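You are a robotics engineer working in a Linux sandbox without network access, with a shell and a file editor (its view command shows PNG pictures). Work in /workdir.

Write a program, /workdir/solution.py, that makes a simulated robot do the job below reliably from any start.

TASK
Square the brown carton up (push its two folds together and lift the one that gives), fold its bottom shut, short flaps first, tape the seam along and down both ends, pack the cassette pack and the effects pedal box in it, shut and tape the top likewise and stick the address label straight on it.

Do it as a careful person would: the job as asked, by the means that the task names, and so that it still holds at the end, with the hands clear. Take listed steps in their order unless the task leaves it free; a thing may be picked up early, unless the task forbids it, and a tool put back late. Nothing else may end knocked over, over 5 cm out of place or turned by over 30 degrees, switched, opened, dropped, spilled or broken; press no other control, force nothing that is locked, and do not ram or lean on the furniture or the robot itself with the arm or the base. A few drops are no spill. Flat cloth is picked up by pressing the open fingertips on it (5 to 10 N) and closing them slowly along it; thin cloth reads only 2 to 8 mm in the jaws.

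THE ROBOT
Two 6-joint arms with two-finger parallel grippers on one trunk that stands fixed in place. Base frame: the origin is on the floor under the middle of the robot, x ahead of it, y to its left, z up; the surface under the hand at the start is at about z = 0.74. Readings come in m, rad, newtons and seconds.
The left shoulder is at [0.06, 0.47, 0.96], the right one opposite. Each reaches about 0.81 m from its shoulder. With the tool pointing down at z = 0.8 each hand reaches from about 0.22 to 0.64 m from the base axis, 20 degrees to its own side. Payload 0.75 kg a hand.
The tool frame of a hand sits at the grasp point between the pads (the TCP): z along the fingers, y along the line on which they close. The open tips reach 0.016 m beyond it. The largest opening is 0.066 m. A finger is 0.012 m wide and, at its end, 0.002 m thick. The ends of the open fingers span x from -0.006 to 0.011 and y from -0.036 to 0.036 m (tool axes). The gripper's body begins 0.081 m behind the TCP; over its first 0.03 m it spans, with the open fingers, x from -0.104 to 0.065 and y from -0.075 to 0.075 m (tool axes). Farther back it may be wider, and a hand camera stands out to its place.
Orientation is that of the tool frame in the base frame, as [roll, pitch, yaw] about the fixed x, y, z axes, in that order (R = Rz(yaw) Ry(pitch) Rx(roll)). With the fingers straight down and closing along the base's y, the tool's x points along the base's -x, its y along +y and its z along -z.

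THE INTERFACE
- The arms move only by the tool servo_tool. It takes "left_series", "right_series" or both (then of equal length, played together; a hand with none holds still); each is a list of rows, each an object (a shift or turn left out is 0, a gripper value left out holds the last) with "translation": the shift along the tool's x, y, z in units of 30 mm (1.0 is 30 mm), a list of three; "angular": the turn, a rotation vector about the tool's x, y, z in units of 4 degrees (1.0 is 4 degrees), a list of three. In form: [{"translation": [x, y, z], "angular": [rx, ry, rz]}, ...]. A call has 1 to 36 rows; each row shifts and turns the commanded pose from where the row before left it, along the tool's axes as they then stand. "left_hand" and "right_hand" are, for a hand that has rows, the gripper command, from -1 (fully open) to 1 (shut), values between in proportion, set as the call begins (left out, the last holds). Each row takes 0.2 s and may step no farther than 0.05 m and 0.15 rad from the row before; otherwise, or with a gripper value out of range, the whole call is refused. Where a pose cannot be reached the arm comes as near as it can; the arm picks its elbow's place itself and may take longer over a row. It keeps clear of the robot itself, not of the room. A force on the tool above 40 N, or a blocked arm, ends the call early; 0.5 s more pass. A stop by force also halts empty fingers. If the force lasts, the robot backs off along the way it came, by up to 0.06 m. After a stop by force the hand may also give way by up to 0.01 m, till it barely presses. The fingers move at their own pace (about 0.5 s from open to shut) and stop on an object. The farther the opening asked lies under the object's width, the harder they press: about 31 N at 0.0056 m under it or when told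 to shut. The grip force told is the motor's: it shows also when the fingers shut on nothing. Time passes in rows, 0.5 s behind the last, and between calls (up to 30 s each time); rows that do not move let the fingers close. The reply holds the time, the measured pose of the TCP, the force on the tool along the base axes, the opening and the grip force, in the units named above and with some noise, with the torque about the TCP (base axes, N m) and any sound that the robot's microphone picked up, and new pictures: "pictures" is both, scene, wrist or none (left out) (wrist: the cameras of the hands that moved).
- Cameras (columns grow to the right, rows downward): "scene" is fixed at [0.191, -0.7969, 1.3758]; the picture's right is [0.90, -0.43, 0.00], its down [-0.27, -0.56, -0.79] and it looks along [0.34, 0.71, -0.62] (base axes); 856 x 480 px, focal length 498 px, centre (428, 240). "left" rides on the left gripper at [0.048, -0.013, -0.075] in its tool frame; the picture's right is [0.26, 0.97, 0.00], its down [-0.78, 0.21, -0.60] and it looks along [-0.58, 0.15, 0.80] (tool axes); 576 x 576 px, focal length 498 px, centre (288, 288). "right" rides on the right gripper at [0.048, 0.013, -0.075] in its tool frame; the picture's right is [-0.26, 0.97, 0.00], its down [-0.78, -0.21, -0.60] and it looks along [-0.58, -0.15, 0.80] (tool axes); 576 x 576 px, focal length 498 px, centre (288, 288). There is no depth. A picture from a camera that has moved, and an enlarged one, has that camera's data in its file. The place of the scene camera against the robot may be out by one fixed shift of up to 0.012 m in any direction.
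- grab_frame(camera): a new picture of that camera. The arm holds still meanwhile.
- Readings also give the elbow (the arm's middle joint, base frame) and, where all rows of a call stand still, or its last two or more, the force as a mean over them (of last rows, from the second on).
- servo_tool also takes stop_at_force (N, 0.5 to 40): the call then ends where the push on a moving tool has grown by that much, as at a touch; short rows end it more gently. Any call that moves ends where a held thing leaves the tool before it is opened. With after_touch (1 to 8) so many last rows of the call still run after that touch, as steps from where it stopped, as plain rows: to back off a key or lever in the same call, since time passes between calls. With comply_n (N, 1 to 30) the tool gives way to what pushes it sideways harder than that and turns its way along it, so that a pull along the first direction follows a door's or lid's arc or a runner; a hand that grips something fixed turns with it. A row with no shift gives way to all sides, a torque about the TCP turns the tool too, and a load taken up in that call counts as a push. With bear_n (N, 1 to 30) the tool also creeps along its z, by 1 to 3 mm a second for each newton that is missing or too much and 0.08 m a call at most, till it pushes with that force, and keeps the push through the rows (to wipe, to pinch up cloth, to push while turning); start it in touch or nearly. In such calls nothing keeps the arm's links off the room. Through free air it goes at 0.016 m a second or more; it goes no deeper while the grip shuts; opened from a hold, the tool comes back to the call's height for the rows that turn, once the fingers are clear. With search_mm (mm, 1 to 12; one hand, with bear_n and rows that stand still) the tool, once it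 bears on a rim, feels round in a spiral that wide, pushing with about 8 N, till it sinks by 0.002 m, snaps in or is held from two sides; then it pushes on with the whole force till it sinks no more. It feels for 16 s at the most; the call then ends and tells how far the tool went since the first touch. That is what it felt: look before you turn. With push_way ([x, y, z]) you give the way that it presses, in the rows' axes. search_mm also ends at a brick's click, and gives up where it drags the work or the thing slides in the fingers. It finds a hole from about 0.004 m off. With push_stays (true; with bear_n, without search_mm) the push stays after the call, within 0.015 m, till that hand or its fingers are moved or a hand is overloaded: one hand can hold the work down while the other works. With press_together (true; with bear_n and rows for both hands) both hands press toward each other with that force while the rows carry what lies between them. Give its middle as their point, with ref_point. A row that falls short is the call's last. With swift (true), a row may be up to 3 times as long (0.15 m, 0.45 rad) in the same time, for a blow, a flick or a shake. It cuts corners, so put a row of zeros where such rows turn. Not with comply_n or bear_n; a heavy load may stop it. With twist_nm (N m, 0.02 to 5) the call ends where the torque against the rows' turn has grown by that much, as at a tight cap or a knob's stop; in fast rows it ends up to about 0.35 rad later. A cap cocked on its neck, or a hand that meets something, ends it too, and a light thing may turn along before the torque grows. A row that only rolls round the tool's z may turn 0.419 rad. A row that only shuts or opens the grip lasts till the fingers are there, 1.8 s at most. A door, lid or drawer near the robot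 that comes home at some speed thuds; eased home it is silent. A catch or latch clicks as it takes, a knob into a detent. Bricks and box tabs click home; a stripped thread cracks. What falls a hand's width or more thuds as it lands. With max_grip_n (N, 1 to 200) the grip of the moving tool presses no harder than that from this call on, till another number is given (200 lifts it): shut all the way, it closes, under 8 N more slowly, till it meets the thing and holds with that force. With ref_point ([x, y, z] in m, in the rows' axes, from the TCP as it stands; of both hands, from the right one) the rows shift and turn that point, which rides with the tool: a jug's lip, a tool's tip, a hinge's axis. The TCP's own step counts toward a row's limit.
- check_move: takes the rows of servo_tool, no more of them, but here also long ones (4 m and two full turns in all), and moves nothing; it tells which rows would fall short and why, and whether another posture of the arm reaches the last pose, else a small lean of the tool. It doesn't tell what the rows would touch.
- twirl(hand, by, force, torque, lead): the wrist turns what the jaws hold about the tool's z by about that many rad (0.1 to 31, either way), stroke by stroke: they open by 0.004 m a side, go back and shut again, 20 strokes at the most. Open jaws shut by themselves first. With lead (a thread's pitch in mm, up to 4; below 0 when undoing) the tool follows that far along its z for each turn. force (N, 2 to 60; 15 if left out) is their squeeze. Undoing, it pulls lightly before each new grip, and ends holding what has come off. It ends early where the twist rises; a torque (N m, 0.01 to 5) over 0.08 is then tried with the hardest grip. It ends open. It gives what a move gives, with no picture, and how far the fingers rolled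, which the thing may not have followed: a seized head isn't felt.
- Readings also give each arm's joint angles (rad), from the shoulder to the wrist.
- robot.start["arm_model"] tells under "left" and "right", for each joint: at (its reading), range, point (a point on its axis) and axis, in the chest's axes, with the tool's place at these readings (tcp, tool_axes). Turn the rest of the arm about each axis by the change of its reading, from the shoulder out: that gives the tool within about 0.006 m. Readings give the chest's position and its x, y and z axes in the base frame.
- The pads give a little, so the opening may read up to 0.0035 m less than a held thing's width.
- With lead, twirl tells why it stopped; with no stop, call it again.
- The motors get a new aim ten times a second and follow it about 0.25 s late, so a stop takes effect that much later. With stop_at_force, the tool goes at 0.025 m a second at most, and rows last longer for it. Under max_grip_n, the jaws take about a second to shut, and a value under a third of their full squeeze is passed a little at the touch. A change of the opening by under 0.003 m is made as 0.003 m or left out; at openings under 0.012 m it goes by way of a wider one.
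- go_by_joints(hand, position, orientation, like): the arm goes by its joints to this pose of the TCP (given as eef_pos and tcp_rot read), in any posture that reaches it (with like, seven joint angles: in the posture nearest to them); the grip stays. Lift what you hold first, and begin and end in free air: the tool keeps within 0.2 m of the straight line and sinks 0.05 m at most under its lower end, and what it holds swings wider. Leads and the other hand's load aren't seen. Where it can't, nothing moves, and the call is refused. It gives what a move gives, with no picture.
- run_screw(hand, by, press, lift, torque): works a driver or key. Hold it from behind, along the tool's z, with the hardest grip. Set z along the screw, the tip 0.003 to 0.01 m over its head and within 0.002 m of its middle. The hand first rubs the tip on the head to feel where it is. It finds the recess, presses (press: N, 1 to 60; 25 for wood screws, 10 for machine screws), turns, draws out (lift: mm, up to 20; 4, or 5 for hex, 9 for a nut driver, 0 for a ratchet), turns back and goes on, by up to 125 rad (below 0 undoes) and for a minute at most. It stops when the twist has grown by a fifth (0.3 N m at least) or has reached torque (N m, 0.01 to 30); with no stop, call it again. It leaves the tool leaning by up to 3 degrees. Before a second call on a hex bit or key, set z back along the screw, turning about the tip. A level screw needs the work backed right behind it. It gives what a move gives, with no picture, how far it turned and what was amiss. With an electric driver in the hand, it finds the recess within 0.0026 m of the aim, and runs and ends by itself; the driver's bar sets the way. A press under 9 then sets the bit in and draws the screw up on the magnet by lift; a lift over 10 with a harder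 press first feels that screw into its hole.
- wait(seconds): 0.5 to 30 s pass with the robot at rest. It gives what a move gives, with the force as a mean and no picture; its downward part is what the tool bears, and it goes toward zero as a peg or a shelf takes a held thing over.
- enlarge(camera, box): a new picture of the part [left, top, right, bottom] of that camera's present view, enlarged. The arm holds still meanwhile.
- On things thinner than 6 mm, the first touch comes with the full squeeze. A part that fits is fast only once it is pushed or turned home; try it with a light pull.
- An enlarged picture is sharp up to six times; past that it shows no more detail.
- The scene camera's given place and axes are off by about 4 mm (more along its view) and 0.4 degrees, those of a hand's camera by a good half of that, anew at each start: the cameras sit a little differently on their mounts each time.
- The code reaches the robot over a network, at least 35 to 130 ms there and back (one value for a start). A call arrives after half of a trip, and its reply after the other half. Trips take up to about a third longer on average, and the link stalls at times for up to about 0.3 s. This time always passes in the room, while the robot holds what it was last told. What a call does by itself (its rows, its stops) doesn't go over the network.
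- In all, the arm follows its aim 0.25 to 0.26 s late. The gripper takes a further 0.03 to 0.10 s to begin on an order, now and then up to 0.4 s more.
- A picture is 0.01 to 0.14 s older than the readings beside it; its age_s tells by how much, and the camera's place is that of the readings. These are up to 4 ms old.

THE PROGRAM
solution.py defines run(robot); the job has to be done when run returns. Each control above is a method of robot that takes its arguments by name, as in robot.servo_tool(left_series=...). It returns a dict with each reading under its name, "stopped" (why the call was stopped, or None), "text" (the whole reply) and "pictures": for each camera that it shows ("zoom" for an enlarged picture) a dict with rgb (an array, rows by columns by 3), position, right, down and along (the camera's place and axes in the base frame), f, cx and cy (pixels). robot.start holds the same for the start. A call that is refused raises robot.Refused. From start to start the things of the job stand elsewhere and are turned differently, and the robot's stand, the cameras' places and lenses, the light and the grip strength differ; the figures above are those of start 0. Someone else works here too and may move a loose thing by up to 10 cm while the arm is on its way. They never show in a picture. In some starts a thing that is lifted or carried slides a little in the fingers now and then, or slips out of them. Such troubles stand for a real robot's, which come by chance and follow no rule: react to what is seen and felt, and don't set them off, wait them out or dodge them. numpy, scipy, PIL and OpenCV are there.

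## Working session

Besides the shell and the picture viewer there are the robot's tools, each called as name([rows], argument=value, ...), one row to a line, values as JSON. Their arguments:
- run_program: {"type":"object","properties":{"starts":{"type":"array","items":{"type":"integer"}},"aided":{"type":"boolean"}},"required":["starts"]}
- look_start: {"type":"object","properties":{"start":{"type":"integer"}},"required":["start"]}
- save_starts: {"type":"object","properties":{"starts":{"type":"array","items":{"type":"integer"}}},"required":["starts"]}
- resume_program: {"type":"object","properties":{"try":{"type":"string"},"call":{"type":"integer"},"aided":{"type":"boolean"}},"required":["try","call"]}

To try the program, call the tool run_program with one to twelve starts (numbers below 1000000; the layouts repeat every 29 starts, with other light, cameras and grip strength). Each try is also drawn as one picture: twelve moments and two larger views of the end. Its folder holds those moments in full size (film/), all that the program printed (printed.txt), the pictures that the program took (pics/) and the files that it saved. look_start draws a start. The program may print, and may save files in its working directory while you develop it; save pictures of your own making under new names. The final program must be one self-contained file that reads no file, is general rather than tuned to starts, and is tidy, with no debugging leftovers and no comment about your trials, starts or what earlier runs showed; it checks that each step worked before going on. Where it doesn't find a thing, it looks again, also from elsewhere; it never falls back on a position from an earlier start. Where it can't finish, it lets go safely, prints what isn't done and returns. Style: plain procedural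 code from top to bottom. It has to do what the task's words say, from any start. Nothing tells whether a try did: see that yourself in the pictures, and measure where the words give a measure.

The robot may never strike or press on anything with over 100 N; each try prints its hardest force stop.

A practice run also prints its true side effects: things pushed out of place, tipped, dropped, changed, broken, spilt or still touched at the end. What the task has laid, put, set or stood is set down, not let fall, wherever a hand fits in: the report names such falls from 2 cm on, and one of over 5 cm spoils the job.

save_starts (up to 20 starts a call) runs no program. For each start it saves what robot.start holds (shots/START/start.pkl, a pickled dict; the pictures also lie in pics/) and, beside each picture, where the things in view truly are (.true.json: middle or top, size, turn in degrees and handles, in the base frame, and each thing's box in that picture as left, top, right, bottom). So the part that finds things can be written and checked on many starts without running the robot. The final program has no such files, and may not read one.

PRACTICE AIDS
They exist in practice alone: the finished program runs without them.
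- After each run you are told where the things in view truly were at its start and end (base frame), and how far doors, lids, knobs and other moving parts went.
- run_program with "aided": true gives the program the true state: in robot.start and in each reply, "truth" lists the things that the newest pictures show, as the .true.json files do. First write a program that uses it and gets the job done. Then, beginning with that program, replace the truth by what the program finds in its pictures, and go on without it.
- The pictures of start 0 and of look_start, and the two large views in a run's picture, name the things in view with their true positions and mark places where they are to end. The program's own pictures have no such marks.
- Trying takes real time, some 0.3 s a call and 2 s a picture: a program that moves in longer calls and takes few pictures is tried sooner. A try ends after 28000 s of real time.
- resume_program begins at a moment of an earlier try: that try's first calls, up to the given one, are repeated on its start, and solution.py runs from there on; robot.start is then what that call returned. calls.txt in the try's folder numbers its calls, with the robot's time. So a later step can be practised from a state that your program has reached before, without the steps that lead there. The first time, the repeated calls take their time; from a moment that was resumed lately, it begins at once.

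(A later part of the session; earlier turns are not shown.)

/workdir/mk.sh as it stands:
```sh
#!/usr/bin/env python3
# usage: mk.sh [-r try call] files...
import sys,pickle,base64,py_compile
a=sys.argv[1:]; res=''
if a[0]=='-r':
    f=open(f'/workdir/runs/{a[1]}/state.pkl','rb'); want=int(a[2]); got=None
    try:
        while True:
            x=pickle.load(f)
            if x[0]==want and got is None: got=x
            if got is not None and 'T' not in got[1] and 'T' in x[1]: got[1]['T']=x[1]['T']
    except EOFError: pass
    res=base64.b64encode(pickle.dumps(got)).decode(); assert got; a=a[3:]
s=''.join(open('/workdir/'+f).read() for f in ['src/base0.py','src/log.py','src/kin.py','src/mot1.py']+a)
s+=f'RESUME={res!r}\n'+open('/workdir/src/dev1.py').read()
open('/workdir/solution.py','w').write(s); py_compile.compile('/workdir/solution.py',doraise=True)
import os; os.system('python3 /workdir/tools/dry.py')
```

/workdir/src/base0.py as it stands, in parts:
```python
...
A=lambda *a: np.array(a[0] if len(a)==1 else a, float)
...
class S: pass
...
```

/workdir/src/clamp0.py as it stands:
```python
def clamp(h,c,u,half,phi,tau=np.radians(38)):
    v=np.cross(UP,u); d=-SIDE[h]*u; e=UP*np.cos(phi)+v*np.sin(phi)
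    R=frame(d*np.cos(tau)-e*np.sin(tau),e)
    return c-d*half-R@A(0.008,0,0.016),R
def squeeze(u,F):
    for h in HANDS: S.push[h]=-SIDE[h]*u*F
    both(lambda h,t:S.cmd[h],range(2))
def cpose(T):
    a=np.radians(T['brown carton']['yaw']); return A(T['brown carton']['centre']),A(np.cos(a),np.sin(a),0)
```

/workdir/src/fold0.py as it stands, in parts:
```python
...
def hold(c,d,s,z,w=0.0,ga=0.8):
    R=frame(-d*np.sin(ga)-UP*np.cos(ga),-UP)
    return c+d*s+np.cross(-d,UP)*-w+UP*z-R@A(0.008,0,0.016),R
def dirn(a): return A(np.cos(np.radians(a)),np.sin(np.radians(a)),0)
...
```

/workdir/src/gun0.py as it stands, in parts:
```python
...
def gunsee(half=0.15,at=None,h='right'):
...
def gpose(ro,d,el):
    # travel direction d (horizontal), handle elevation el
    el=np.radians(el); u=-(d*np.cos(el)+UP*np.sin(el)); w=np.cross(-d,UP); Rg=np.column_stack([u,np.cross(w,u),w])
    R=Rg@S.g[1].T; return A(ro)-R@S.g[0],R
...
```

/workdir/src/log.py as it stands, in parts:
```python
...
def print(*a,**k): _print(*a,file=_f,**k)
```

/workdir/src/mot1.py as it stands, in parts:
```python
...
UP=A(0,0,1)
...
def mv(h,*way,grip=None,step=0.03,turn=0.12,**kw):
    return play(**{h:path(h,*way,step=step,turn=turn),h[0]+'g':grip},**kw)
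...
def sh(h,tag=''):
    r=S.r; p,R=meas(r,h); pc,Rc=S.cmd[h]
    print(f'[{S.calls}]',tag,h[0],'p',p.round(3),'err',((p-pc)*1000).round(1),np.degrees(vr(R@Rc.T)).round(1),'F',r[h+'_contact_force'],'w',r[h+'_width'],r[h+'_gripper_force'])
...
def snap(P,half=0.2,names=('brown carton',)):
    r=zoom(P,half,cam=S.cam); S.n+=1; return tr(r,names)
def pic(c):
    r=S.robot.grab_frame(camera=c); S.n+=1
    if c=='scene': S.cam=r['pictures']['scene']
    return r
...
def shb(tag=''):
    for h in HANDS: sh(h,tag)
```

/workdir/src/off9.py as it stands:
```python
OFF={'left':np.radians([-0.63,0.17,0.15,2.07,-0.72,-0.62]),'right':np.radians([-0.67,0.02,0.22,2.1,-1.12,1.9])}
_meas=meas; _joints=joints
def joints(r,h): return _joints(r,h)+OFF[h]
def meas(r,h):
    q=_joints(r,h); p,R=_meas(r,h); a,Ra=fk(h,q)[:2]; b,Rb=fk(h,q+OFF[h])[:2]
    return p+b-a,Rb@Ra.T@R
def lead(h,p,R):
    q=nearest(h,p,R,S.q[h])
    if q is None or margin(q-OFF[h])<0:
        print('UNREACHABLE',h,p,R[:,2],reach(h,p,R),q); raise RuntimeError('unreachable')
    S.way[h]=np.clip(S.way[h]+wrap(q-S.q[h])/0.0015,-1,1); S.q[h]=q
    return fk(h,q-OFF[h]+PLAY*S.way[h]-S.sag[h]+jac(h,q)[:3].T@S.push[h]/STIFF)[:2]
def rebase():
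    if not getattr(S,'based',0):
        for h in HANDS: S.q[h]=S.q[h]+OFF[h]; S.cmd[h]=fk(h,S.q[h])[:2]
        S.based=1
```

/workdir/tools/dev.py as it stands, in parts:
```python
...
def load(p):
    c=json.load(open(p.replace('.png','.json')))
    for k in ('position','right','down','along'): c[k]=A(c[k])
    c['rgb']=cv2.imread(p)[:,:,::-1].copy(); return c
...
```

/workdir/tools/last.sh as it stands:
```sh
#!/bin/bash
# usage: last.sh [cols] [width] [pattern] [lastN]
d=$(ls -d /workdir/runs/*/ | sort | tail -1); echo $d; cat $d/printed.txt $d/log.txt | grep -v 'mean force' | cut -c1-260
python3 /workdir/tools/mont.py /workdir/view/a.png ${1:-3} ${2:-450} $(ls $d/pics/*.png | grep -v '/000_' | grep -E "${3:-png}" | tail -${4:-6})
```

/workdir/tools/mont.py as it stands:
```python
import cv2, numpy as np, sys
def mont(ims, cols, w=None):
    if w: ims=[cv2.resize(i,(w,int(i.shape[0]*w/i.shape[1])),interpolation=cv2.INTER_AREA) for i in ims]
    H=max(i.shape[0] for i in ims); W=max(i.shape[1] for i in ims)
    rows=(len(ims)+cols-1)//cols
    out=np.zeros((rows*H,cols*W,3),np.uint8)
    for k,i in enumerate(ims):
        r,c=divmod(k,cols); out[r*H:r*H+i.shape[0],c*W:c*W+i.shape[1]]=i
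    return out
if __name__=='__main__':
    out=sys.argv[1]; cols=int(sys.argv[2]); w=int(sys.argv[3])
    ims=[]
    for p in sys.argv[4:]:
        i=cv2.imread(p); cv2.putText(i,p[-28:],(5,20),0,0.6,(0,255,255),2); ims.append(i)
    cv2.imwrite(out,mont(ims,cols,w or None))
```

```bash
cd /workdir; tools/last.sh 3 520 png 6
```

```text
/workdir/runs/056_start9/
   roller [ 0.444 -0.26   0.869] u [ 0.05 -0.08 -1.  ] w [-0.93 -0.38 -0.02] in tool [-164.  -33.  118.] rot [-0.3 38.   0.1]
[200]  r p [ 0.454 -0.272  1.072] err [ 0.8 -0.5  0.3] [-0.  -0.3  0. ] F [-4.0, -2.9, -6.3] w 0.0218 32.9
   roller [ 0.423 -0.227  0.867] u [ 0.04 -0.08 -1.  ] w [-0.9  -0.43 -0.  ] in tool [-164.  -33.  118.] rot [ 0.1 37.8 -0.2]
[202]  l p [ 0.407 -0.128  0.94 ] err [ 4.  -4.  17.6] [-1.7 -1.4 -0.3] F [0.6, 0.5, 8.9] w 0.066 0.9
[202]  r p [ 0.436 -0.237  1.071] err [-0.6 -1.8 -0.5] [ 0.  -0.3 -0.1] F [-3.9, -4.2, -6.8] w 0.0218 32.7
   roller [ 0.423 -0.225  0.868] u [ 0.06 -0.11 -0.99] w [-0.89 -0.45 -0.  ] in tool [-165.  -33.  117.] rot [ 1.1 38.  -0.6]
[204]  l p [ 0.407 -0.128  0.94 ] err [ 4.  -4.  17.6] [-1.7 -1.4 -0.3] F [0.2, 0.6, 9.0] w 0.066 0.7
[204]  r p [ 0.433 -0.228  1.073] err [ 2.6 -6.2  0.7] [-2.1 -1.   0.4] F [-1.8, -6.5, -5.5] w 0.0218 32.9
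   roller [ 0.422 -0.226  0.898] u [ 0.06 -0.12 -0.99] w [-0.91 -0.41 -0.  ] in tool [-164.  -31.  118.] rot [-1.4 37.8 -0.3]
[206]  l p [ 0.407 -0.129  0.94 ] err [ 4.  -4.1 17.6] [-1.7 -1.4 -0.3] F [0.9, 1.0, 9.3] w 0.066 0.3
[206]  r p [ 0.431 -0.228  1.102] err [ 0.9 -6.2  0.1] [-2.1 -0.9  0.3] F [2.4, -2.8, -7.5] w 0.0218 32.7
   roller [ 0.42  -0.218  0.924] u [ 0.05 -0.11 -0.99] w [-0.91 -0.42 -0.  ] in tool [-164.  -32.  117.] rot [-0.8 37.6 -0.2]
[208]  l p [ 0.407 -0.129  0.94 ] err [ 4.1 -4.1 17.6] [-1.7 -1.4 -0.3] F [1.2, 0.7, 8.5] w 0.066 0.5
[208]  r p [ 0.43  -0.222  1.128] err [ 1.  -4.7  0.6] [-1.6 -1.1  0.5] F [-2.5, -5.9, -6.9] w 0.0218 32.9
   roller [ 0.421 -0.217  0.924] u [ 0.1  -0.21 -0.97] w [-0.9  -0.44 -0.  ] in tool [-167.  -16.  118.] rot [-1.3 37.3 -4.9]
[210]  l p [ 0.407 -0.129  0.94 ] err [ 4.2 -4.1 17.6] [-1.7 -1.4 -0.3] F [1.3, 1.9, 8.8] w 0.066 0.4
[210]  r p [ 0.421 -0.199  1.129] err [ 4.2 -9.6  5.3] [-3.3 -2.2  0.8] F [-0.3, -8.8, -3.5] w 0.0228 32.6
   T[211]: brown carton [0.305, -0.143, 0.866] yaw -67.0 tilt 90 | bb=77 bw=90 fb=87 lb=90 lw=90 rb=90 rw=90 
```

View /workdir/view/a.png

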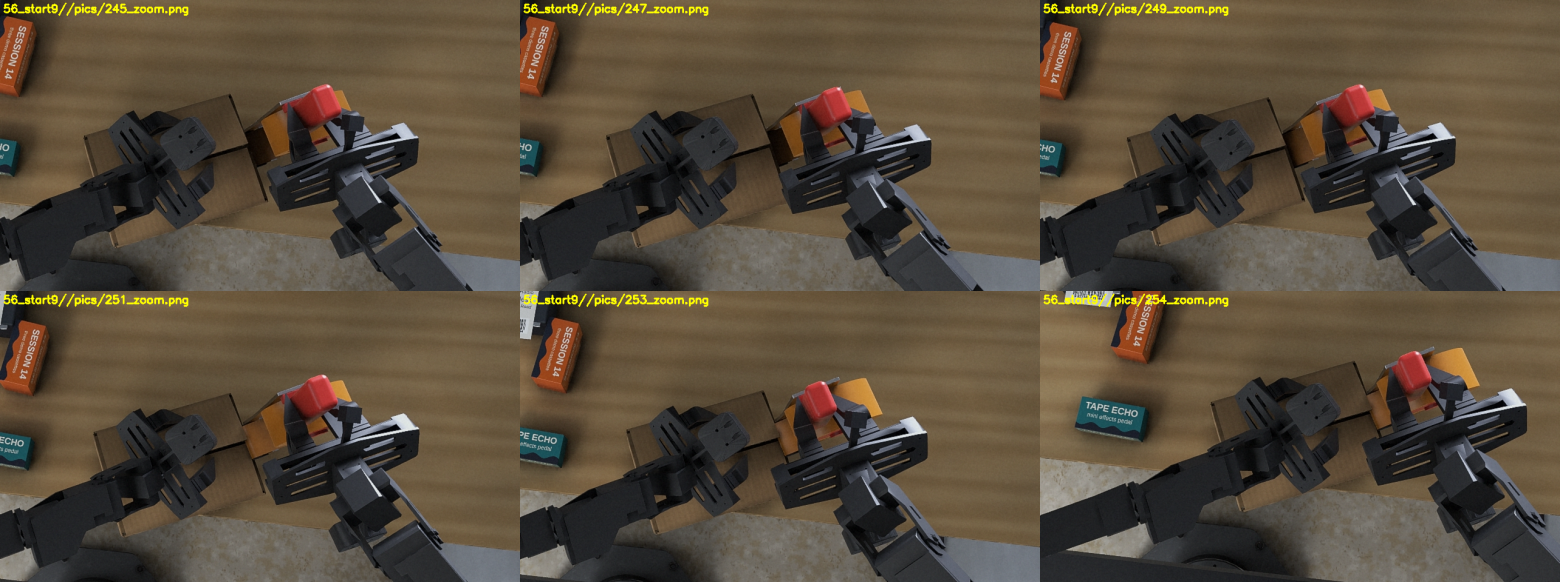

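```bash
cd /workdir; cat > exp/t3.py <<'E'
def run(robot):
    c=A(0.376,-0.114,0.918); d=dirn(113); e=dirn(115)
    P=lambda s,z:c+d*s+UP*z
    g=S.g
    mv('right',gpose(P(-0.115,0.01),e,85),gpose(P(-0.115,0.04),e,85),step=0.005); sh('right'); gunsee(0.15); S.g=g; pic('right')
    mv('right',gpose(P(-0.17,0.06),e,85),step=0.005); sh('right'); gunsee(0.15); S.g=g; pic('right'); snap(P(-0.12,0),0.08); pic('left')
E
./mk.sh -r 056_start9 211 src/off9.py src/clamp0.py src/fold0.py src/gun0.py exp/t3.py | head -1 | cut -c1-200
```

```text
DRY FAIL ['UNREACHABLE right [ 0.4524 -0.2733  1.1785] [ 0.7385  0.2849 -0.6111] 0.16373688602613679 [ 0.5186 -0.2481  1.7017 -0.1682  0.7873 -3.0361]']
```

resume_program(try="056_start9", call=211, aided=true)

```text
start 9: the program ran to its end; ended at 489 s after 3 calls; force stops 0; side effects: post carton back bottom is still touched; post carton front bottom is still touched; post gun is still touched; picture: runs/057_start9/film.png
truly, at the start (base frame, m): brown carton middle [0.49, -0.055, 0.742], turned -90.0 degrees; cassette pack middle [0.548, 0.108, 0.775], turned 164.0 degrees; brown carton inside top [0.445, -0.055, 0.818], turned -90.0 degrees; effects pedal box middle [0.387, 0.18, 0.764], turned -94.0 degrees; address label middle [0.62, 0.24, 0.815], turned -90.0 degrees; brown carton back bottom flap middle [0.401, -0.205, 0.751], turned to 0.0 degrees (shut 90.0, open 0.0); brown carton front bottom flap middle [0.401, -0.055, 0.742], turned to 0.0 degrees (shut 90.0, open 0.0); brown carton back wall middle [0.49, -0.205, 0.751], turned to 178.0 degrees (shut 90.0, open 0.0); brown carton left bottom flap middle [0.405, -0.025, 0.748], turned to 0.0 degrees (shut 90.0, open 0.0); brown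 carton left wall middle [0.49, -0.025, 0.748], turned to 2.0 degrees (shut 90.0, open 0.0); brown carton back top flap middle [0.579, -0.205, 0.751], turned to 0.0 degrees (shut 90.0, open 0.0); brown carton front top flap middle [0.579, -0.055, 0.742], turned to 0.0 degrees (shut 90.0, open 0.0); brown carton left top flap middle [0.575, -0.025, 0.748], turned to 0.0 degrees (shut 90.0, open 0.0); label feeder middle [0.646, 0.24, 0.777], turned -90.0 degrees; red tape gun middle [0.529, -0.486, 0.769], turned 10.0 degrees
truly, at the end (base frame, m): brown carton middle [0.301, -0.139, 0.866], turned -68.0 degrees; cassette pack middle [0.551, 0.159, 0.775], turned 172.0 degrees; effects pedal box middle [0.387, 0.18, 0.764], turned -94.0 degrees; address label middle [0.62, 0.24, 0.815], turned -90.0 degrees; brown carton back bottom flap middle [0.409, -0.095, 0.926], turned to 76.0 degrees (shut 90.0, open 0.0); brown carton right bottom flap middle [0.399, -0.174, 0.914], turned to 89.5 degrees (shut 90.0, open 0.0); brown carton front bottom flap middle [0.337, -0.125, 0.919], turned to 87.5 degrees (shut 90.0, open 0.0); red tape gun middle [0.435, -0.257, 1.104], turned -62.0 degrees; brown carton back wall middle [0.444, -0.081, 0.866], turned to 90.2 degrees (shut 90.0, open 0.0); brown carton left bottom flap middle [0.346, -0.047, 0.914], turned to 89.5 degrees (shut 90.0, open 0.0); brown carton right wall middle [0.413, -0.209, 0.866], turned to 89.8 degrees (shut 90.0, open 0.0); brown carton left wall middle [0.332, -0.011, 0.866], turned to 89.8 degrees (shut 90.0, open 0.0); brown carton right top flap middle [0.413, -0.209, 0.782], turned to -0.0 degrees (shut 90.0, open 0.0)
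truly, parts that move: brown carton back bottom flap turns from 90 (shut) to 0 (open) degrees: 0 at the start, 0 to 77.5 on the way, 76 at the end; brown carton front bottom flap turns from 90 (shut) to 0 (open) degrees: 0 at the start, 0 to 87.5 on the way, 87.5 at the end; brown carton back wall turns from 90 (shut) to 0 (open) degrees: 178 at the start, 90 to 178 on the way, 90.2 at the end; brown carton left bottom flap turns from 90 (shut) to 0 (open) degrees: 0 at the start, 0 to 89.5 on the way, 89.5 at the end; brown carton left wall turns from 90 (shut) to 0 (open) degrees: 2 at the start, 2 to 90 on the way, 89.8 at the end; brown carton back top flap turns from 90 (shut) to 0 (open) degrees: 0 at the start, 0 to 0 on the way, 0 at the end; brown carton front top flap turns from 90 (shut) to 0 (open) degrees: 0 at the start, 0 to 0 on the way, 0 at the end; brown carton left top flap turns from 90 (shut) to 0 (open) degrees: 0 at the start, 0 to 0 on the way, 0 at the end
```

```bash
cd /workdir; tools/last.sh 3 520 png 6
```

```text
/workdir/runs/057_start9/
[212]  r p [ 0.432 -0.233  1.163] err [-2.3 -2.   1.6] [ 0.  -0.2 -0.1] F [-2.8, -2.1, -7.4] w 0.0218 32.9
   roller [ 0.419 -0.223  0.958] u [ 0.04 -0.08 -1.  ] w [-0.9  -0.43 -0.  ] in tool [-165.  -32.  118.] rot [ 0.4 37.8 -0.6]
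UNREACHABLE right [ 0.4524 -0.2733  1.1785] [ 0.7385  0.2849 -0.6111] 0.16373688602613679 [ 0.5186 -0.2481  1.7017 -0.1682  0.7873 -3.0361]
Traceback (most recent call last):
  File "solution.py", line 339, in run
    try: _run(p)
         ~~~~^^^
  File "solution.py", line 318, in run
    mv('right',gpose(P(-0.17,0.06),e,85),step=0.005); sh('right'); gunsee(0.15); S.g=g; pic('right'); snap(P(-0.12,0),0.08); pic('left')
    ~~^^^^^^^^^^^^^^^^^^^^^^^^^^^^^^^^^^^^^^^^^^^^^^
  File "solution.py", line 145, in mv
    return play(**{h:path(h,*way,step=step,turn=turn),h[0]+'g':grip},**kw)
  File "solution.py", line 115, in play
    nxt={h:lead(h,*p[min(k,len(p)-1)]) for h,p in paths.items()}
           ~~~~^^^^^^^^^^^^^^^^^^^^^^^
  File "solution.py", line 221, in lead
    print('UNREACHABLE',h,p,R[:,2],reach(h,p,R),q); raise RuntimeError('unreachable')
                                                    ^^^^^^^^^^^^^^^^^^^^^^^^^^^^^^^^^
RuntimeError: unreachable
```

View /workdir/view/a.png

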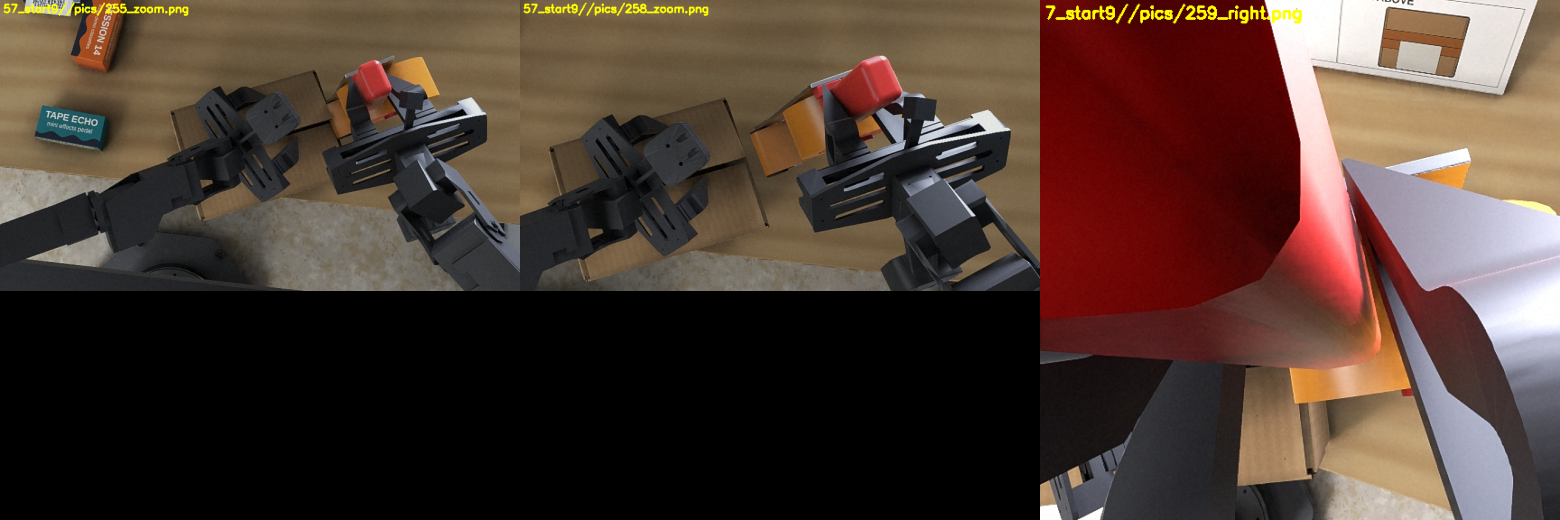

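```bash
cd /workdir; cat > exp/t3.py <<'E'
def run(robot):
    c=A(0.376,-0.114,0.918); d=dirn(113); e=dirn(115)
    P=lambda s,z:c+d*s+UP*z
    g=S.g
    mv('right',gpose(P(-0.18,0.04),e,75),step=0.005); sh('right'); gunsee(0.15); S.g=g; pic('right'); snap(P(-0.12,0),0.07)
E
for el in 75 65; do sed -i "s/e,[0-9]*),step/e,$el),step/" exp/t3.py; ./mk.sh -r 057_start9 214 src/off9.py src/clamp0.py src/fold0.py src/gun0.py exp/t3.py | head -1 | cut -c1-200; done; cat runs/057_start9/pics/255_zoom.json; python3 -c "
import pickle;s=pickle.load(open('shots/9/start.pkl','rb'));print(s['pictures']['scene']['position'])"
```

```text
dry ok
dry ok
{"position": [0.265, -0.0371, 1.7543], "right": [0.1118, -0.9937, 0.0], "down": [-0.9649, -0.1085, -0.2392], "along": [0.2377, 0.0267, -0.971], "f": 1004.5, "cx": 322.3, "cy": 119.5, "age_s": 0.067}[ 0.265  -0.0371  1.7543]
```

resume_program(try="057_start9", call=214, aided=true)

```text
start 9: the program ran to its end; ended at 491 s after 4 calls; force stops 0; side effects: post carton back bottom is still touched; post carton front bottom is still touched; post gun is still touched; post gun does not stay where it was left; picture: runs/058_start9/film.png
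truly, at the start (base frame, m): brown carton middle [0.49, -0.055, 0.742], turned -90.0 degrees; cassette pack middle [0.548, 0.108, 0.775], turned 164.0 degrees; brown carton inside top [0.445, -0.055, 0.818], turned -90.0 degrees; effects pedal box middle [0.387, 0.18, 0.764], turned -94.0 degrees; address label middle [0.62, 0.24, 0.815], turned -90.0 degrees; brown carton back bottom flap middle [0.401, -0.205, 0.751], turned to 0.0 degrees (shut 90.0, open 0.0); brown carton front bottom flap middle [0.401, -0.055, 0.742], turned to 0.0 degrees (shut 90.0, open 0.0); brown carton back wall middle [0.49, -0.205, 0.751], turned to 178.0 degrees (shut 90.0, open 0.0); brown carton left bottom flap middle [0.405, -0.025, 0.748], turned to 0.0 degrees (shut 90.0, open 0.0); brown carton left wall middle [0.49, -0.025, 0.748], turned to 2.0 degrees (shut 90.0, open 0.0); brown carton back top flap middle [0.579, -0.205, 0.751], turned to 0.0 degrees (shut 90.0, open 0.0); brown carton front top flap middle [0.579, -0.055, 0.742], turned to 0.0 degrees (shut 90.0, open 0.0); brown carton left top flap middle [0.575, -0.025, 0.748], turned to 0.0 degrees (shut 90.0, open 0.0); label feeder middle [0.646, 0.24, 0.777], turned -90.0 degrees; red tape gun middle [0.529, -0.486, 0.769], turned 10.0 degrees
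truly, at the end (base frame, m): brown carton middle [0.301, -0.139, 0.866], turned -68.0 degrees; cassette pack middle [0.551, 0.159, 0.775], turned 172.0 degrees; effects pedal box middle [0.387, 0.18, 0.764], turned -94.0 degrees; address label middle [0.62, 0.24, 0.815], turned -90.0 degrees; brown carton back bottom flap middle [0.409, -0.095, 0.926], turned to 76.0 degrees (shut 90.0, open 0.0); brown carton right bottom flap middle [0.399, -0.174, 0.914], turned to 89.5 degrees (shut 90.0, open 0.0); brown carton front bottom flap middle [0.337, -0.125, 0.919], turned to 87.5 degrees (shut 90.0, open 0.0); red tape gun middle [0.439, -0.269, 1.109], turned -64.0 degrees; brown carton back wall middle [0.444, -0.081, 0.866], turned to 90.2 degrees (shut 90.0, open 0.0); brown carton left bottom flap middle [0.346, -0.047, 0.914], turned to 89.5 degrees (shut 90.0, open 0.0); brown carton right wall middle [0.413, -0.209, 0.866], turned to 89.8 degrees (shut 90.0, open 0.0); brown carton left wall middle [0.332, -0.011, 0.866], turned to 89.8 degrees (shut 90.0, open 0.0)
truly, parts that move: brown carton back bottom flap turns from 90 (shut) to 0 (open) degrees: 0 at the start, 0 to 77.2 on the way, 76 at the end; brown carton front bottom flap turns from 90 (shut) to 0 (open) degrees: 0 at the start, 0 to 87.5 on the way, 87.5 at the end; brown carton back wall turns from 90 (shut) to 0 (open) degrees: 178 at the start, 90 to 178 on the way, 90.2 at the end; brown carton left bottom flap turns from 90 (shut) to 0 (open) degrees: 0 at the start, 0 to 89.5 on the way, 89.5 at the end; brown carton left wall turns from 90 (shut) to 0 (open) degrees: 2 at the start, 2 to 90 on the way, 89.8 at the end; brown carton back top flap turns from 90 (shut) to 0 (open) degrees: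 0 at the start, 0 to 0 on the way, 0 at the end; brown carton front top flap turns from 90 (shut) to 0 (open) degrees: 0 at the start, 0 to 0 on the way, 0 at the end; brown carton left top flap turns from 90 (shut) to 0 (open) degrees: 0 at the start, 0 to 0 on the way, 0 at the end
```

```bash
cd /workdir; tools/last.sh 3 520 png 3
```

```text
/workdir/runs/058_start9/
[215]  r p [ 0.428 -0.228  1.158] err [-2.1 -0.7  2.9] [ 0.9 -0.  -0.3] F [0.4, -0.6, -2.3] w 0.0218 32.6
   roller [ 0.446 -0.279  0.958] u [ 0.18 -0.37 -0.91] w [-0.91 -0.42 -0.02] in tool [-165.  -32.  120.] rot [-0.3 38.2 -0.2]
   T[218]: brown carton [0.301, -0.139, 0.866] yaw -68.0 tilt 90 | bb=76 bw=90 fb=88 lb=90 lw=90 rb=90 rw=90 
```

View /workdir/view/a.png

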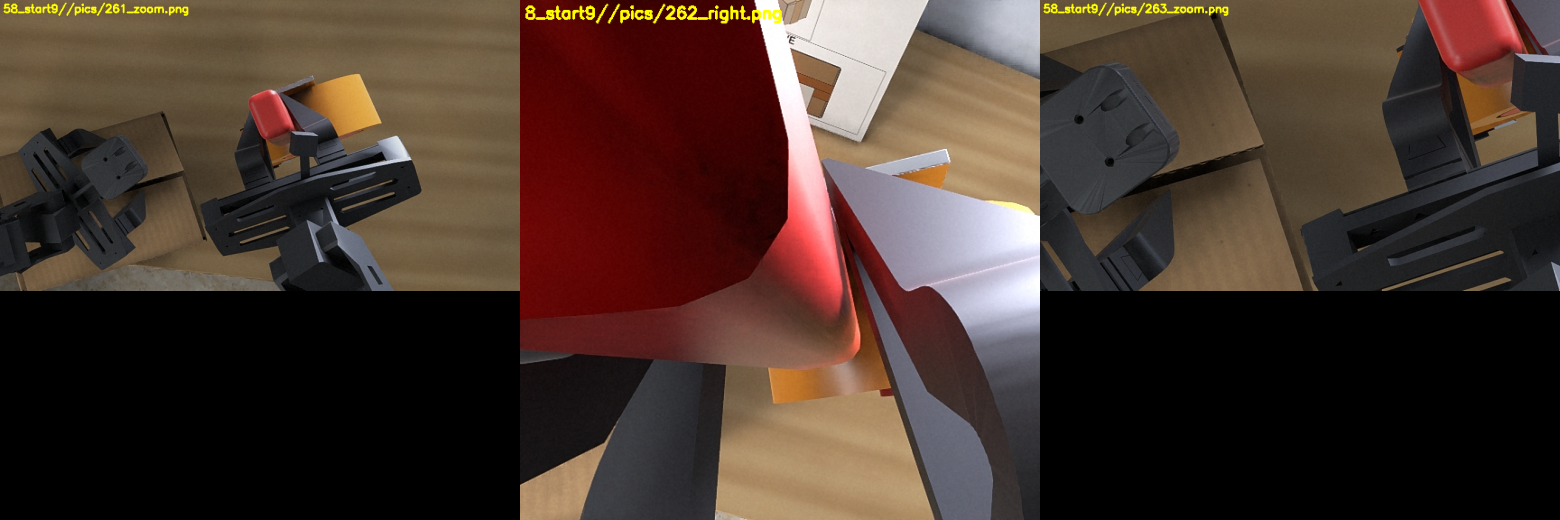

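```bash
cd /workdir; cat exp/g1.py; for d in runs/*; do if grep -q "gunsee(\|tape gun" $d/solution.py 2>/dev/null; then echo $d $(ls $d/pics/*.png | wc -l); fi; done | head -20; ls view
```

```text
G=('red tape gun',)
def gunrel():
    r=zoom(meas(S.r,'right')[0]-meas(S.r,'right')[1][:,0]*0.07,0.17,cam=S.cam); S.n+=1
    T=truth(r); g=T.get('red tape gun'); p,R=meas(S.r,'right')
    if g: print('   gun',g['centre'],g['yaw'],g['tilt'],'rel c',(R.T@(A(g['centre'])-p)*1000).round(1),'h',(R.T@(A(g['handles'][0])-p)*1000).round(1))
    print('   names',[n for n in T if 'carton' not in n])
def run(robot):
    init(robot); S.cam=robot.start['pictures']['scene']
    T=truth(robot.start); g=T['red tape gun']; c=A(g['centre']); a=np.radians(g['yaw']); u=A(np.cos(a),np.sin(a),0); v=A(-u[1],u[0],0)
    mv('left',A(0.3,0.4,1.05))
    R=frame(-UP,-u); p=c-u*0.055-v*0.017; p[2]=0.764
    mv('right',(p+UP*0.12,R),grip=-1); settle('right'); mv('right',p+UP*0.04,step=0.015); settle('right'); pic('right')
    mv('right',p,step=0.01); settle('right'); sh('right'); mv('right',p,p,p,grip=1); sh('right'); gunrel(); pic('right')
    mv('right',p+UP*0.1,step=0.01); sh('right'); gunrel(); pic('right')
    robot.wait(seconds=3); gunrel()
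    P=A(0.4,-0.3,0.98)
    mv('right',(P,DOWN),step=0.02); sh('right'); gunrel()
    Ru=frame([0,1,0],[-1,0,0])
    mv('right',(P,Ru),turn=0.08); sh('right'); gunrel(); pic('right')
    mv('right',(P,Ru@Rz(0.7)),turn=0.08); sh('right'); gunrel(); pic('right')
runs/005_start9 12
runs/006_start9 12
runs/016_start9 14
runs/017_start9 9
runs/018_start9 7
runs/040_start9 4
runs/055_start9 4
runs/056_start9 8
runs/057_start9 3
runs/058_start9 4
a.png
b.png
```

```bash
cd /workdir; ls runs/005_start9/pics/*.png runs/016_start9/pics/*.png runs/018_start9/pics/*.png | xargs -n1 basename | tr '\n' ' '; cat runs/018_start9/log.txt runs/018_start9/printed.txt| cut -c1-200 | head -30; python3 tools/mont.py view/a.png 4 400 $(ls runs/016_start9/pics/*.png | tail -8) $(ls runs/018_start9/pics/*.png | tail -4)
```

```text
000_left.png 000_right.png 000_scene.png 001_right.png 001_scene.png 005_right.png 006_right.png 009_right.png 012_right.png 017_scene.png 018_zoom.png 019_zoom.png 000_left.png 000_right.png 000_scene.png 007_right.png 012_zoom.png 013_right.png 016_zoom.png 017_right.png 019_zoom.png 022_zoom.png 024_zoom.png 025_right.png 028_zoom.png 029_right.png 054_zoom.png 055_scene.png 058_zoom.png 064_zoom.png 066_zoom.png 069_zoom.png 071_zoom.png [3]  r p [ 0.372 -0.02   0.964] err [1.  1.6 1.3] [ 0.3 -0.5 -0.3] F [-3.0, -4.7, -1.6] w 0.0218 32.7
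   roller [ 0.532 -0.036  0.822] u [ 0.84 -0.01 -0.54] w [-0.04 -1.   -0.03] in tool [-187.  -45.   94.] rot [-1.5 30.3  3.7]
[5]  r p [ 0.358 -0.008  0.9  ] err [5.1 5.4 5.7] [ 0.8 -0.6 -0.3] F [0.9, 0.0, -1.5] w 0.0218 32.9
   text: ["right joints allow a turn about the tool's z of: [4.014, -1.92]"]
[6]  r p [ 0.357 -0.002  0.861] err [ 4.2 11.1 16.9] [ 0.4 -5.   1.5] F [-3.0, -1.8, 7.3] w 0.023 32.8
   text: ["right joints allow a turn about the tool's z of: [4.189, -1.92]"]
   roller [ 0.55  -0.022  0.761] u [ 0.95 -0.02 -0.31] w [-0.01 -1.    0.03] in tool [-198.  -22.   87.] rot [-1.8 27.6 -3.4]
[8]  r p [ 0.31  -0.006  0.847] err [56.9  7.   3.1] [-0.1 -5.   2. ] F [2.9, 2.9, -1.1] w 0.0245 33.0
   text: ['right hand out of reach, approached as far as the arm can: row 15 (row 15: joint 4 at its end (1 is at the shoulder); short by 0.006 m and 0.017 rad)', "right joints allow a turn about the 
   roller [ 0.509 -0.025  0.761] u [ 0.97 -0.01 -0.24] w [ 0.   -1.    0.05] in tool [-199.   -7.   86.] rot [-2.3 27.2 -7.5]
[10]  r p [ 0.303 -0.014  0.943] err [ 49.8  -0.5 -20.7] [-1.1  0.1  0.6] F [1.5, 1.3, -8.9] w 0.0218 32.7
   text: ["right joints allow a turn about the tool's z of: [4.189, -1.92]"]
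   roller [ 0.47  -0.031  0.805] u [ 0.86 -0.01 -0.51] w [ 0.01 -1.    0.04] in tool [-190.  -49.   94.] rot [-0.6 29.8  4.1]
[12]  r p [ 0.305 -0.16   0.984] err [51.8  3.4 -9.8] [-0.   0.2  0.8] F [3.3, 3.8, -6.7] w 0.0218 32.9
   text: ["right joints allow a turn about the tool's z of: [3.84, -2.269]"]
   roller [ 0.472 -0.174  0.847] u [ 0.86  0.   -0.51] w [ 0. -1.  0.] in tool [-189.  -47.   93.] rot [-1.8 29.5  4.3]
```

View /workdir/view/a.png

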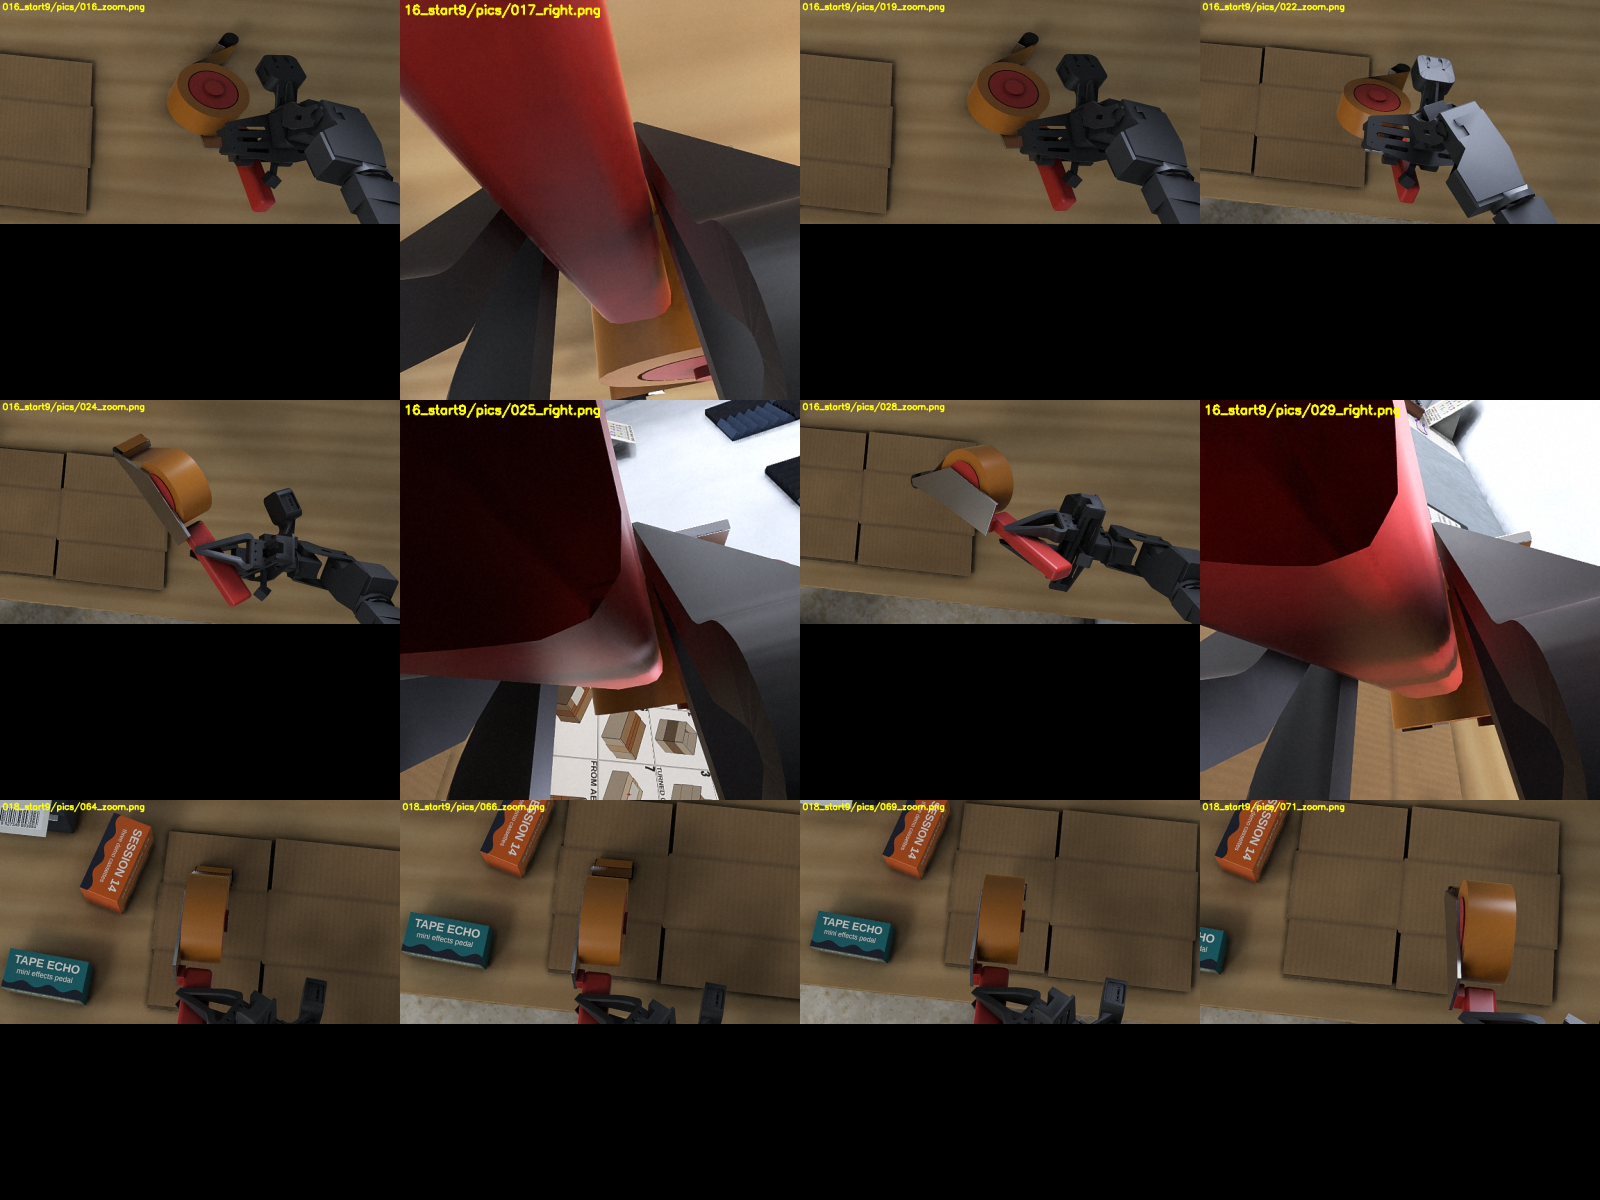

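```bash
cd /workdir; python3 tools/mont.py view/a.png 3 560 runs/005_start9/pics/{005,006,009,012}_right.png runs/005_start9/pics/01{8,9}_zoom.png; ls runs/006_start9/pics/*.png | xargs -n1 basename | tr '\n' ' '
```

```text
000_left.png 000_right.png 000_scene.png 005_zoom.png 007_zoom.png 012_zoom.png 016_right.png 018_zoom.png 021_right.png 022_zoom.png 025_right.png 026_zoom.png 
```

View /workdir/view/a.png

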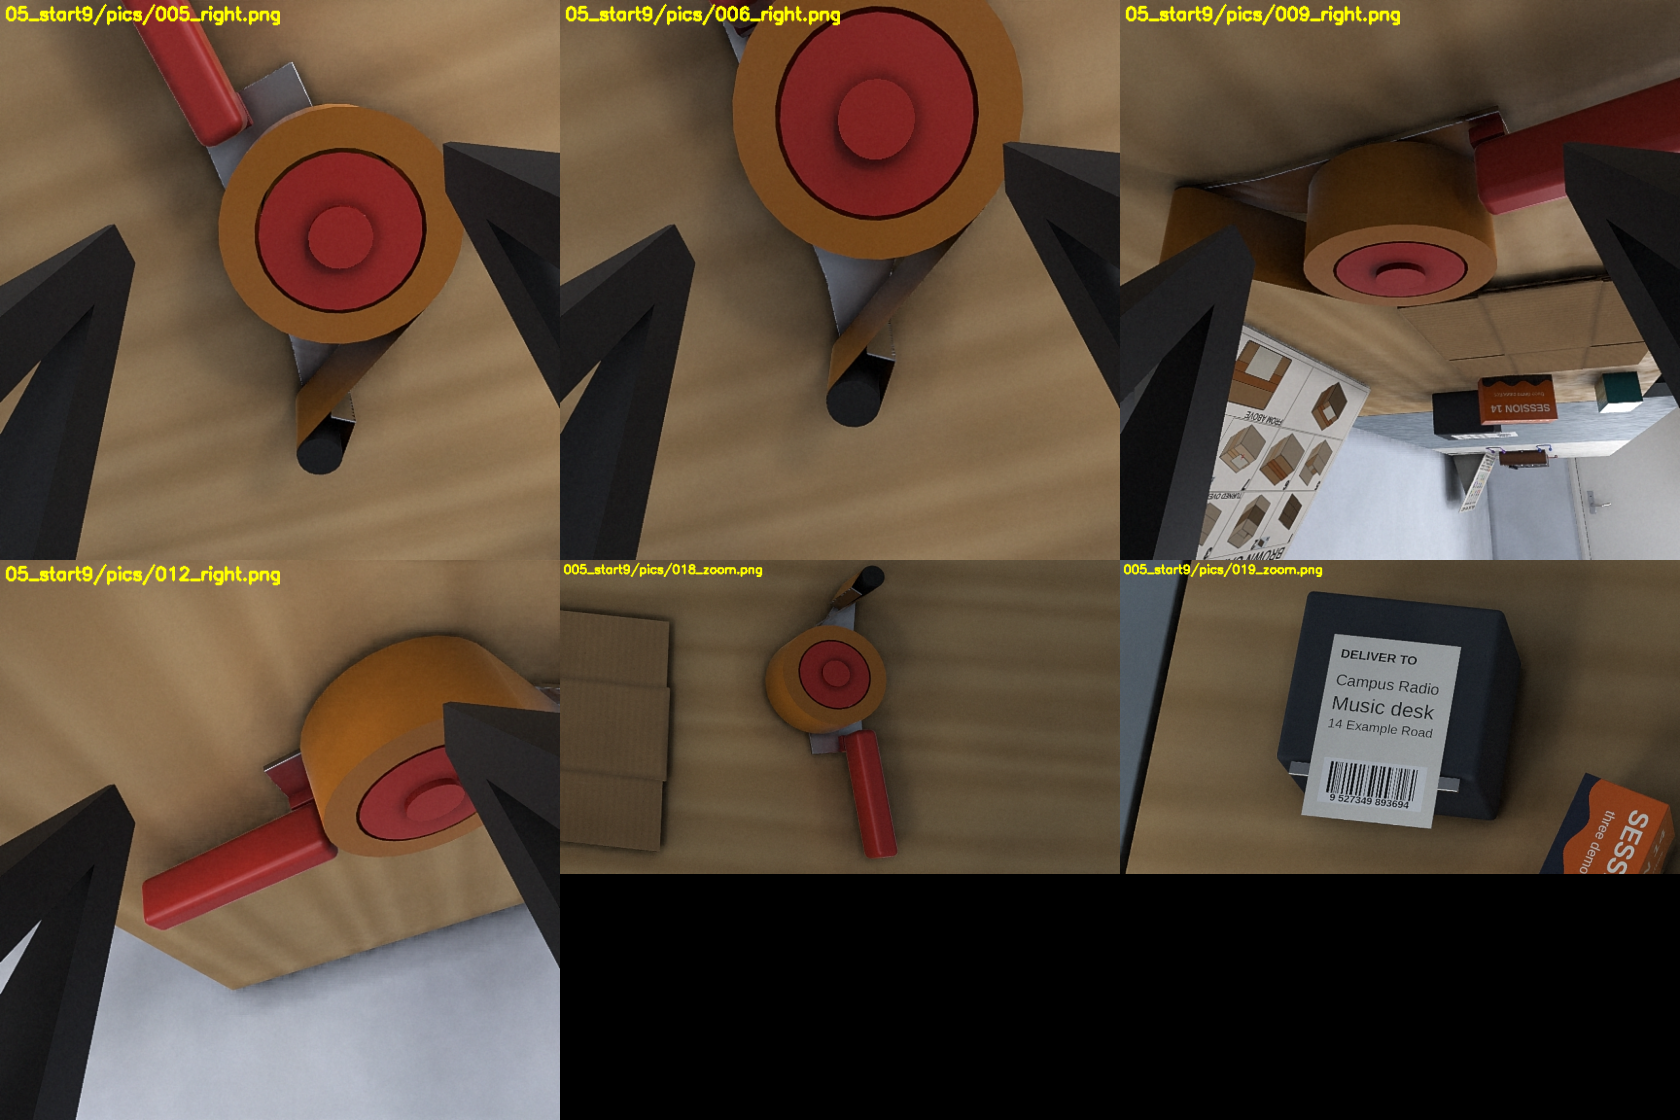

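```bash
cd /workdir; cat > exp/t4.py <<'E'
def run(robot):
    c=A(0.3725,-0.110,0.918); d=dirn(112); e=dirn(112)
    P=lambda s,z:c+d*s+UP*z
    g=S.g
    mv('left',S.cmd['left'][0]+UP*0.035,hold(c,d,0.06,0.012),step=0.008); mv('left',hold(c,d,0.06,-0.025),step=0.008); snap(c)
    mv('right',gpose(P(-0.12,0.05),e,70),gpose(P(-0.095,0.03),e,60),step=0.008); gunsee(0.15); S.g=g
    mv('right',gpose(P(-0.095,-0.008),e,60),step=0.005); shb(); gunsee(0.15); S.g=g
    mv('right',gpose(P(-0.05,-0.008),e,60),step=0.004); shb(); gunsee(0.15); S.g=g
    mv('right',gpose(P(-0.01,-0.008),e,60),step=0.004); shb(); gunsee(0.15); S.g=g
    mv('right',gpose(P(-0.02,0.06),e,55),step=0.005); shb(); gunsee(0.15); S.g=g;  snap(P(-0.07,0),0.1); pic('left')
E
./mk.sh -r 058_start9 218 src/off9.py src/clamp0.py src/fold0.py src/gun0.py exp/t4.py | cut -c1-200
```

```text
dry ok
```

resume_program(try="058_start9", call=218, aided=true)

```text
start 9: the program ran to its end; ended at 512 s after 15 calls; force stops 0; side effects: post carton back bottom is still touched; post carton front bottom is still touched; post gun is still touched; picture: runs/059_start9/film.png
truly, at the start (base frame, m): brown carton middle [0.49, -0.055, 0.742], turned -90.0 degrees; cassette pack middle [0.548, 0.108, 0.775], turned 164.0 degrees; brown carton inside top [0.445, -0.055, 0.818], turned -90.0 degrees; effects pedal box middle [0.387, 0.18, 0.764], turned -94.0 degrees; address label middle [0.62, 0.24, 0.815], turned -90.0 degrees; brown carton back bottom flap middle [0.401, -0.205, 0.751], turned to 0.0 degrees (shut 90.0, open 0.0); brown carton front bottom flap middle [0.401, -0.055, 0.742], turned to 0.0 degrees (shut 90.0, open 0.0); brown carton back wall middle [0.49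, -0.205, 0.751], turned to 178.0 degrees (shut 90.0, open 0.0); brown carton left bottom flap middle [0.405, -0.025, 0.748], turned to 0.0 degrees (shut 90.0, open 0.0); brown carton left wall middle [0.49, -0.025, 0.748], turned to 2.0 degrees (shut 90.0, open 0.0); brown carton back top flap middle [0.579, -0.205, 0.751], turned to 0.0 degrees (shut 90.0, open 0.0); brown carton front top flap middle [0.579, -0.055, 0.742], turned to 0.0 degrees (shut 90.0, open 0.0); brown carton left top flap middle [0.575, -0.025, 0.748], turned to 0.0 degrees (shut 90.0, open 0.0); label feeder middle [0.646, 0.24, 0.777], turned -90.0 degrees; red tape gun middle [0.529, -0.486, 0.769], turned 10.0 degrees
truly, at the end (base frame, m): brown carton middle [0.273, -0.075, 0.862], turned -74.0 degrees; cassette pack middle [0.551, 0.159, 0.775], turned 172.0 degrees; brown carton inside top [0.346, -0.054, 0.909], turned -74.0 degrees; effects pedal box middle [0.387, 0.18, 0.764], turned -94.0 degrees; address label middle [0.62, 0.24, 0.815], turned -90.0 degrees; brown carton back bottom flap middle [0.384, -0.047, 0.916], turned to 90.3 degrees (shut 90.0, open 0.0); brown carton front bottom flap middle [0.309, -0.065, 0.914], turned to 90.1 degrees (shut 90.0, open 0.0); brown carton left bottom flap middle [0.327, 0.01, 0.911], turned to 90.0 degrees (shut 90.0, open 0.0); brown carton right bottom flap middle [0.366, -0.122, 0.911], turned to 90.0 degrees (shut 90.0, open 0.0); red tape gun middle [0.36, -0.095, 1.12], turned -70.0 degrees; brown carton back wall middle [0.422, -0.036, 0.866], turned to 91.3 degrees (shut 90.0, open 0.0); brown carton right wall middle [0.377, -0.158, 0.864], turned to 88.7 degrees (shut 90.0, open 0.0); label feeder middle [0.646, 0.24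, 0.777], turned -90.0 degrees
truly, parts that move: brown carton back bottom flap turns from 90 (shut) to 0 (open) degrees: 0 at the start, 0 to 90.3 on the way, 90.3 at the end; brown carton front bottom flap turns from 90 (shut) to 0 (open) degrees: 0 at the start, 0 to 90.2 on the way, 90.1 at the end; brown carton back wall turns from 90 (shut) to 0 (open) degrees: 178 at the start, 90 to 178 on the way, 91.3 at the end; brown carton left bottom flap turns from 90 (shut) to 0 (open) degrees: 0 at the start, 0 to 90 on the way, 90 at the end; brown carton left wall turns from 90 (shut) to 0 (open) degrees: 2 at the start, 2 to 90 on the way, 88.7 at the end; brown carton back top flap turns from 90 (shut) to 0 (open) degrees: 0 at the start, 0 to 0 on the way, 0 at the end; brown carton front top flap turns from 90 (shut) to 0 (open) degrees: 0 at the start, 0 to 0 on the way, 0 at the end; brown carton left top flap turns from 90 (shut) to 0 (open) degrees: 0 at the start, 0 to 0 on the way, 0 at the end
```

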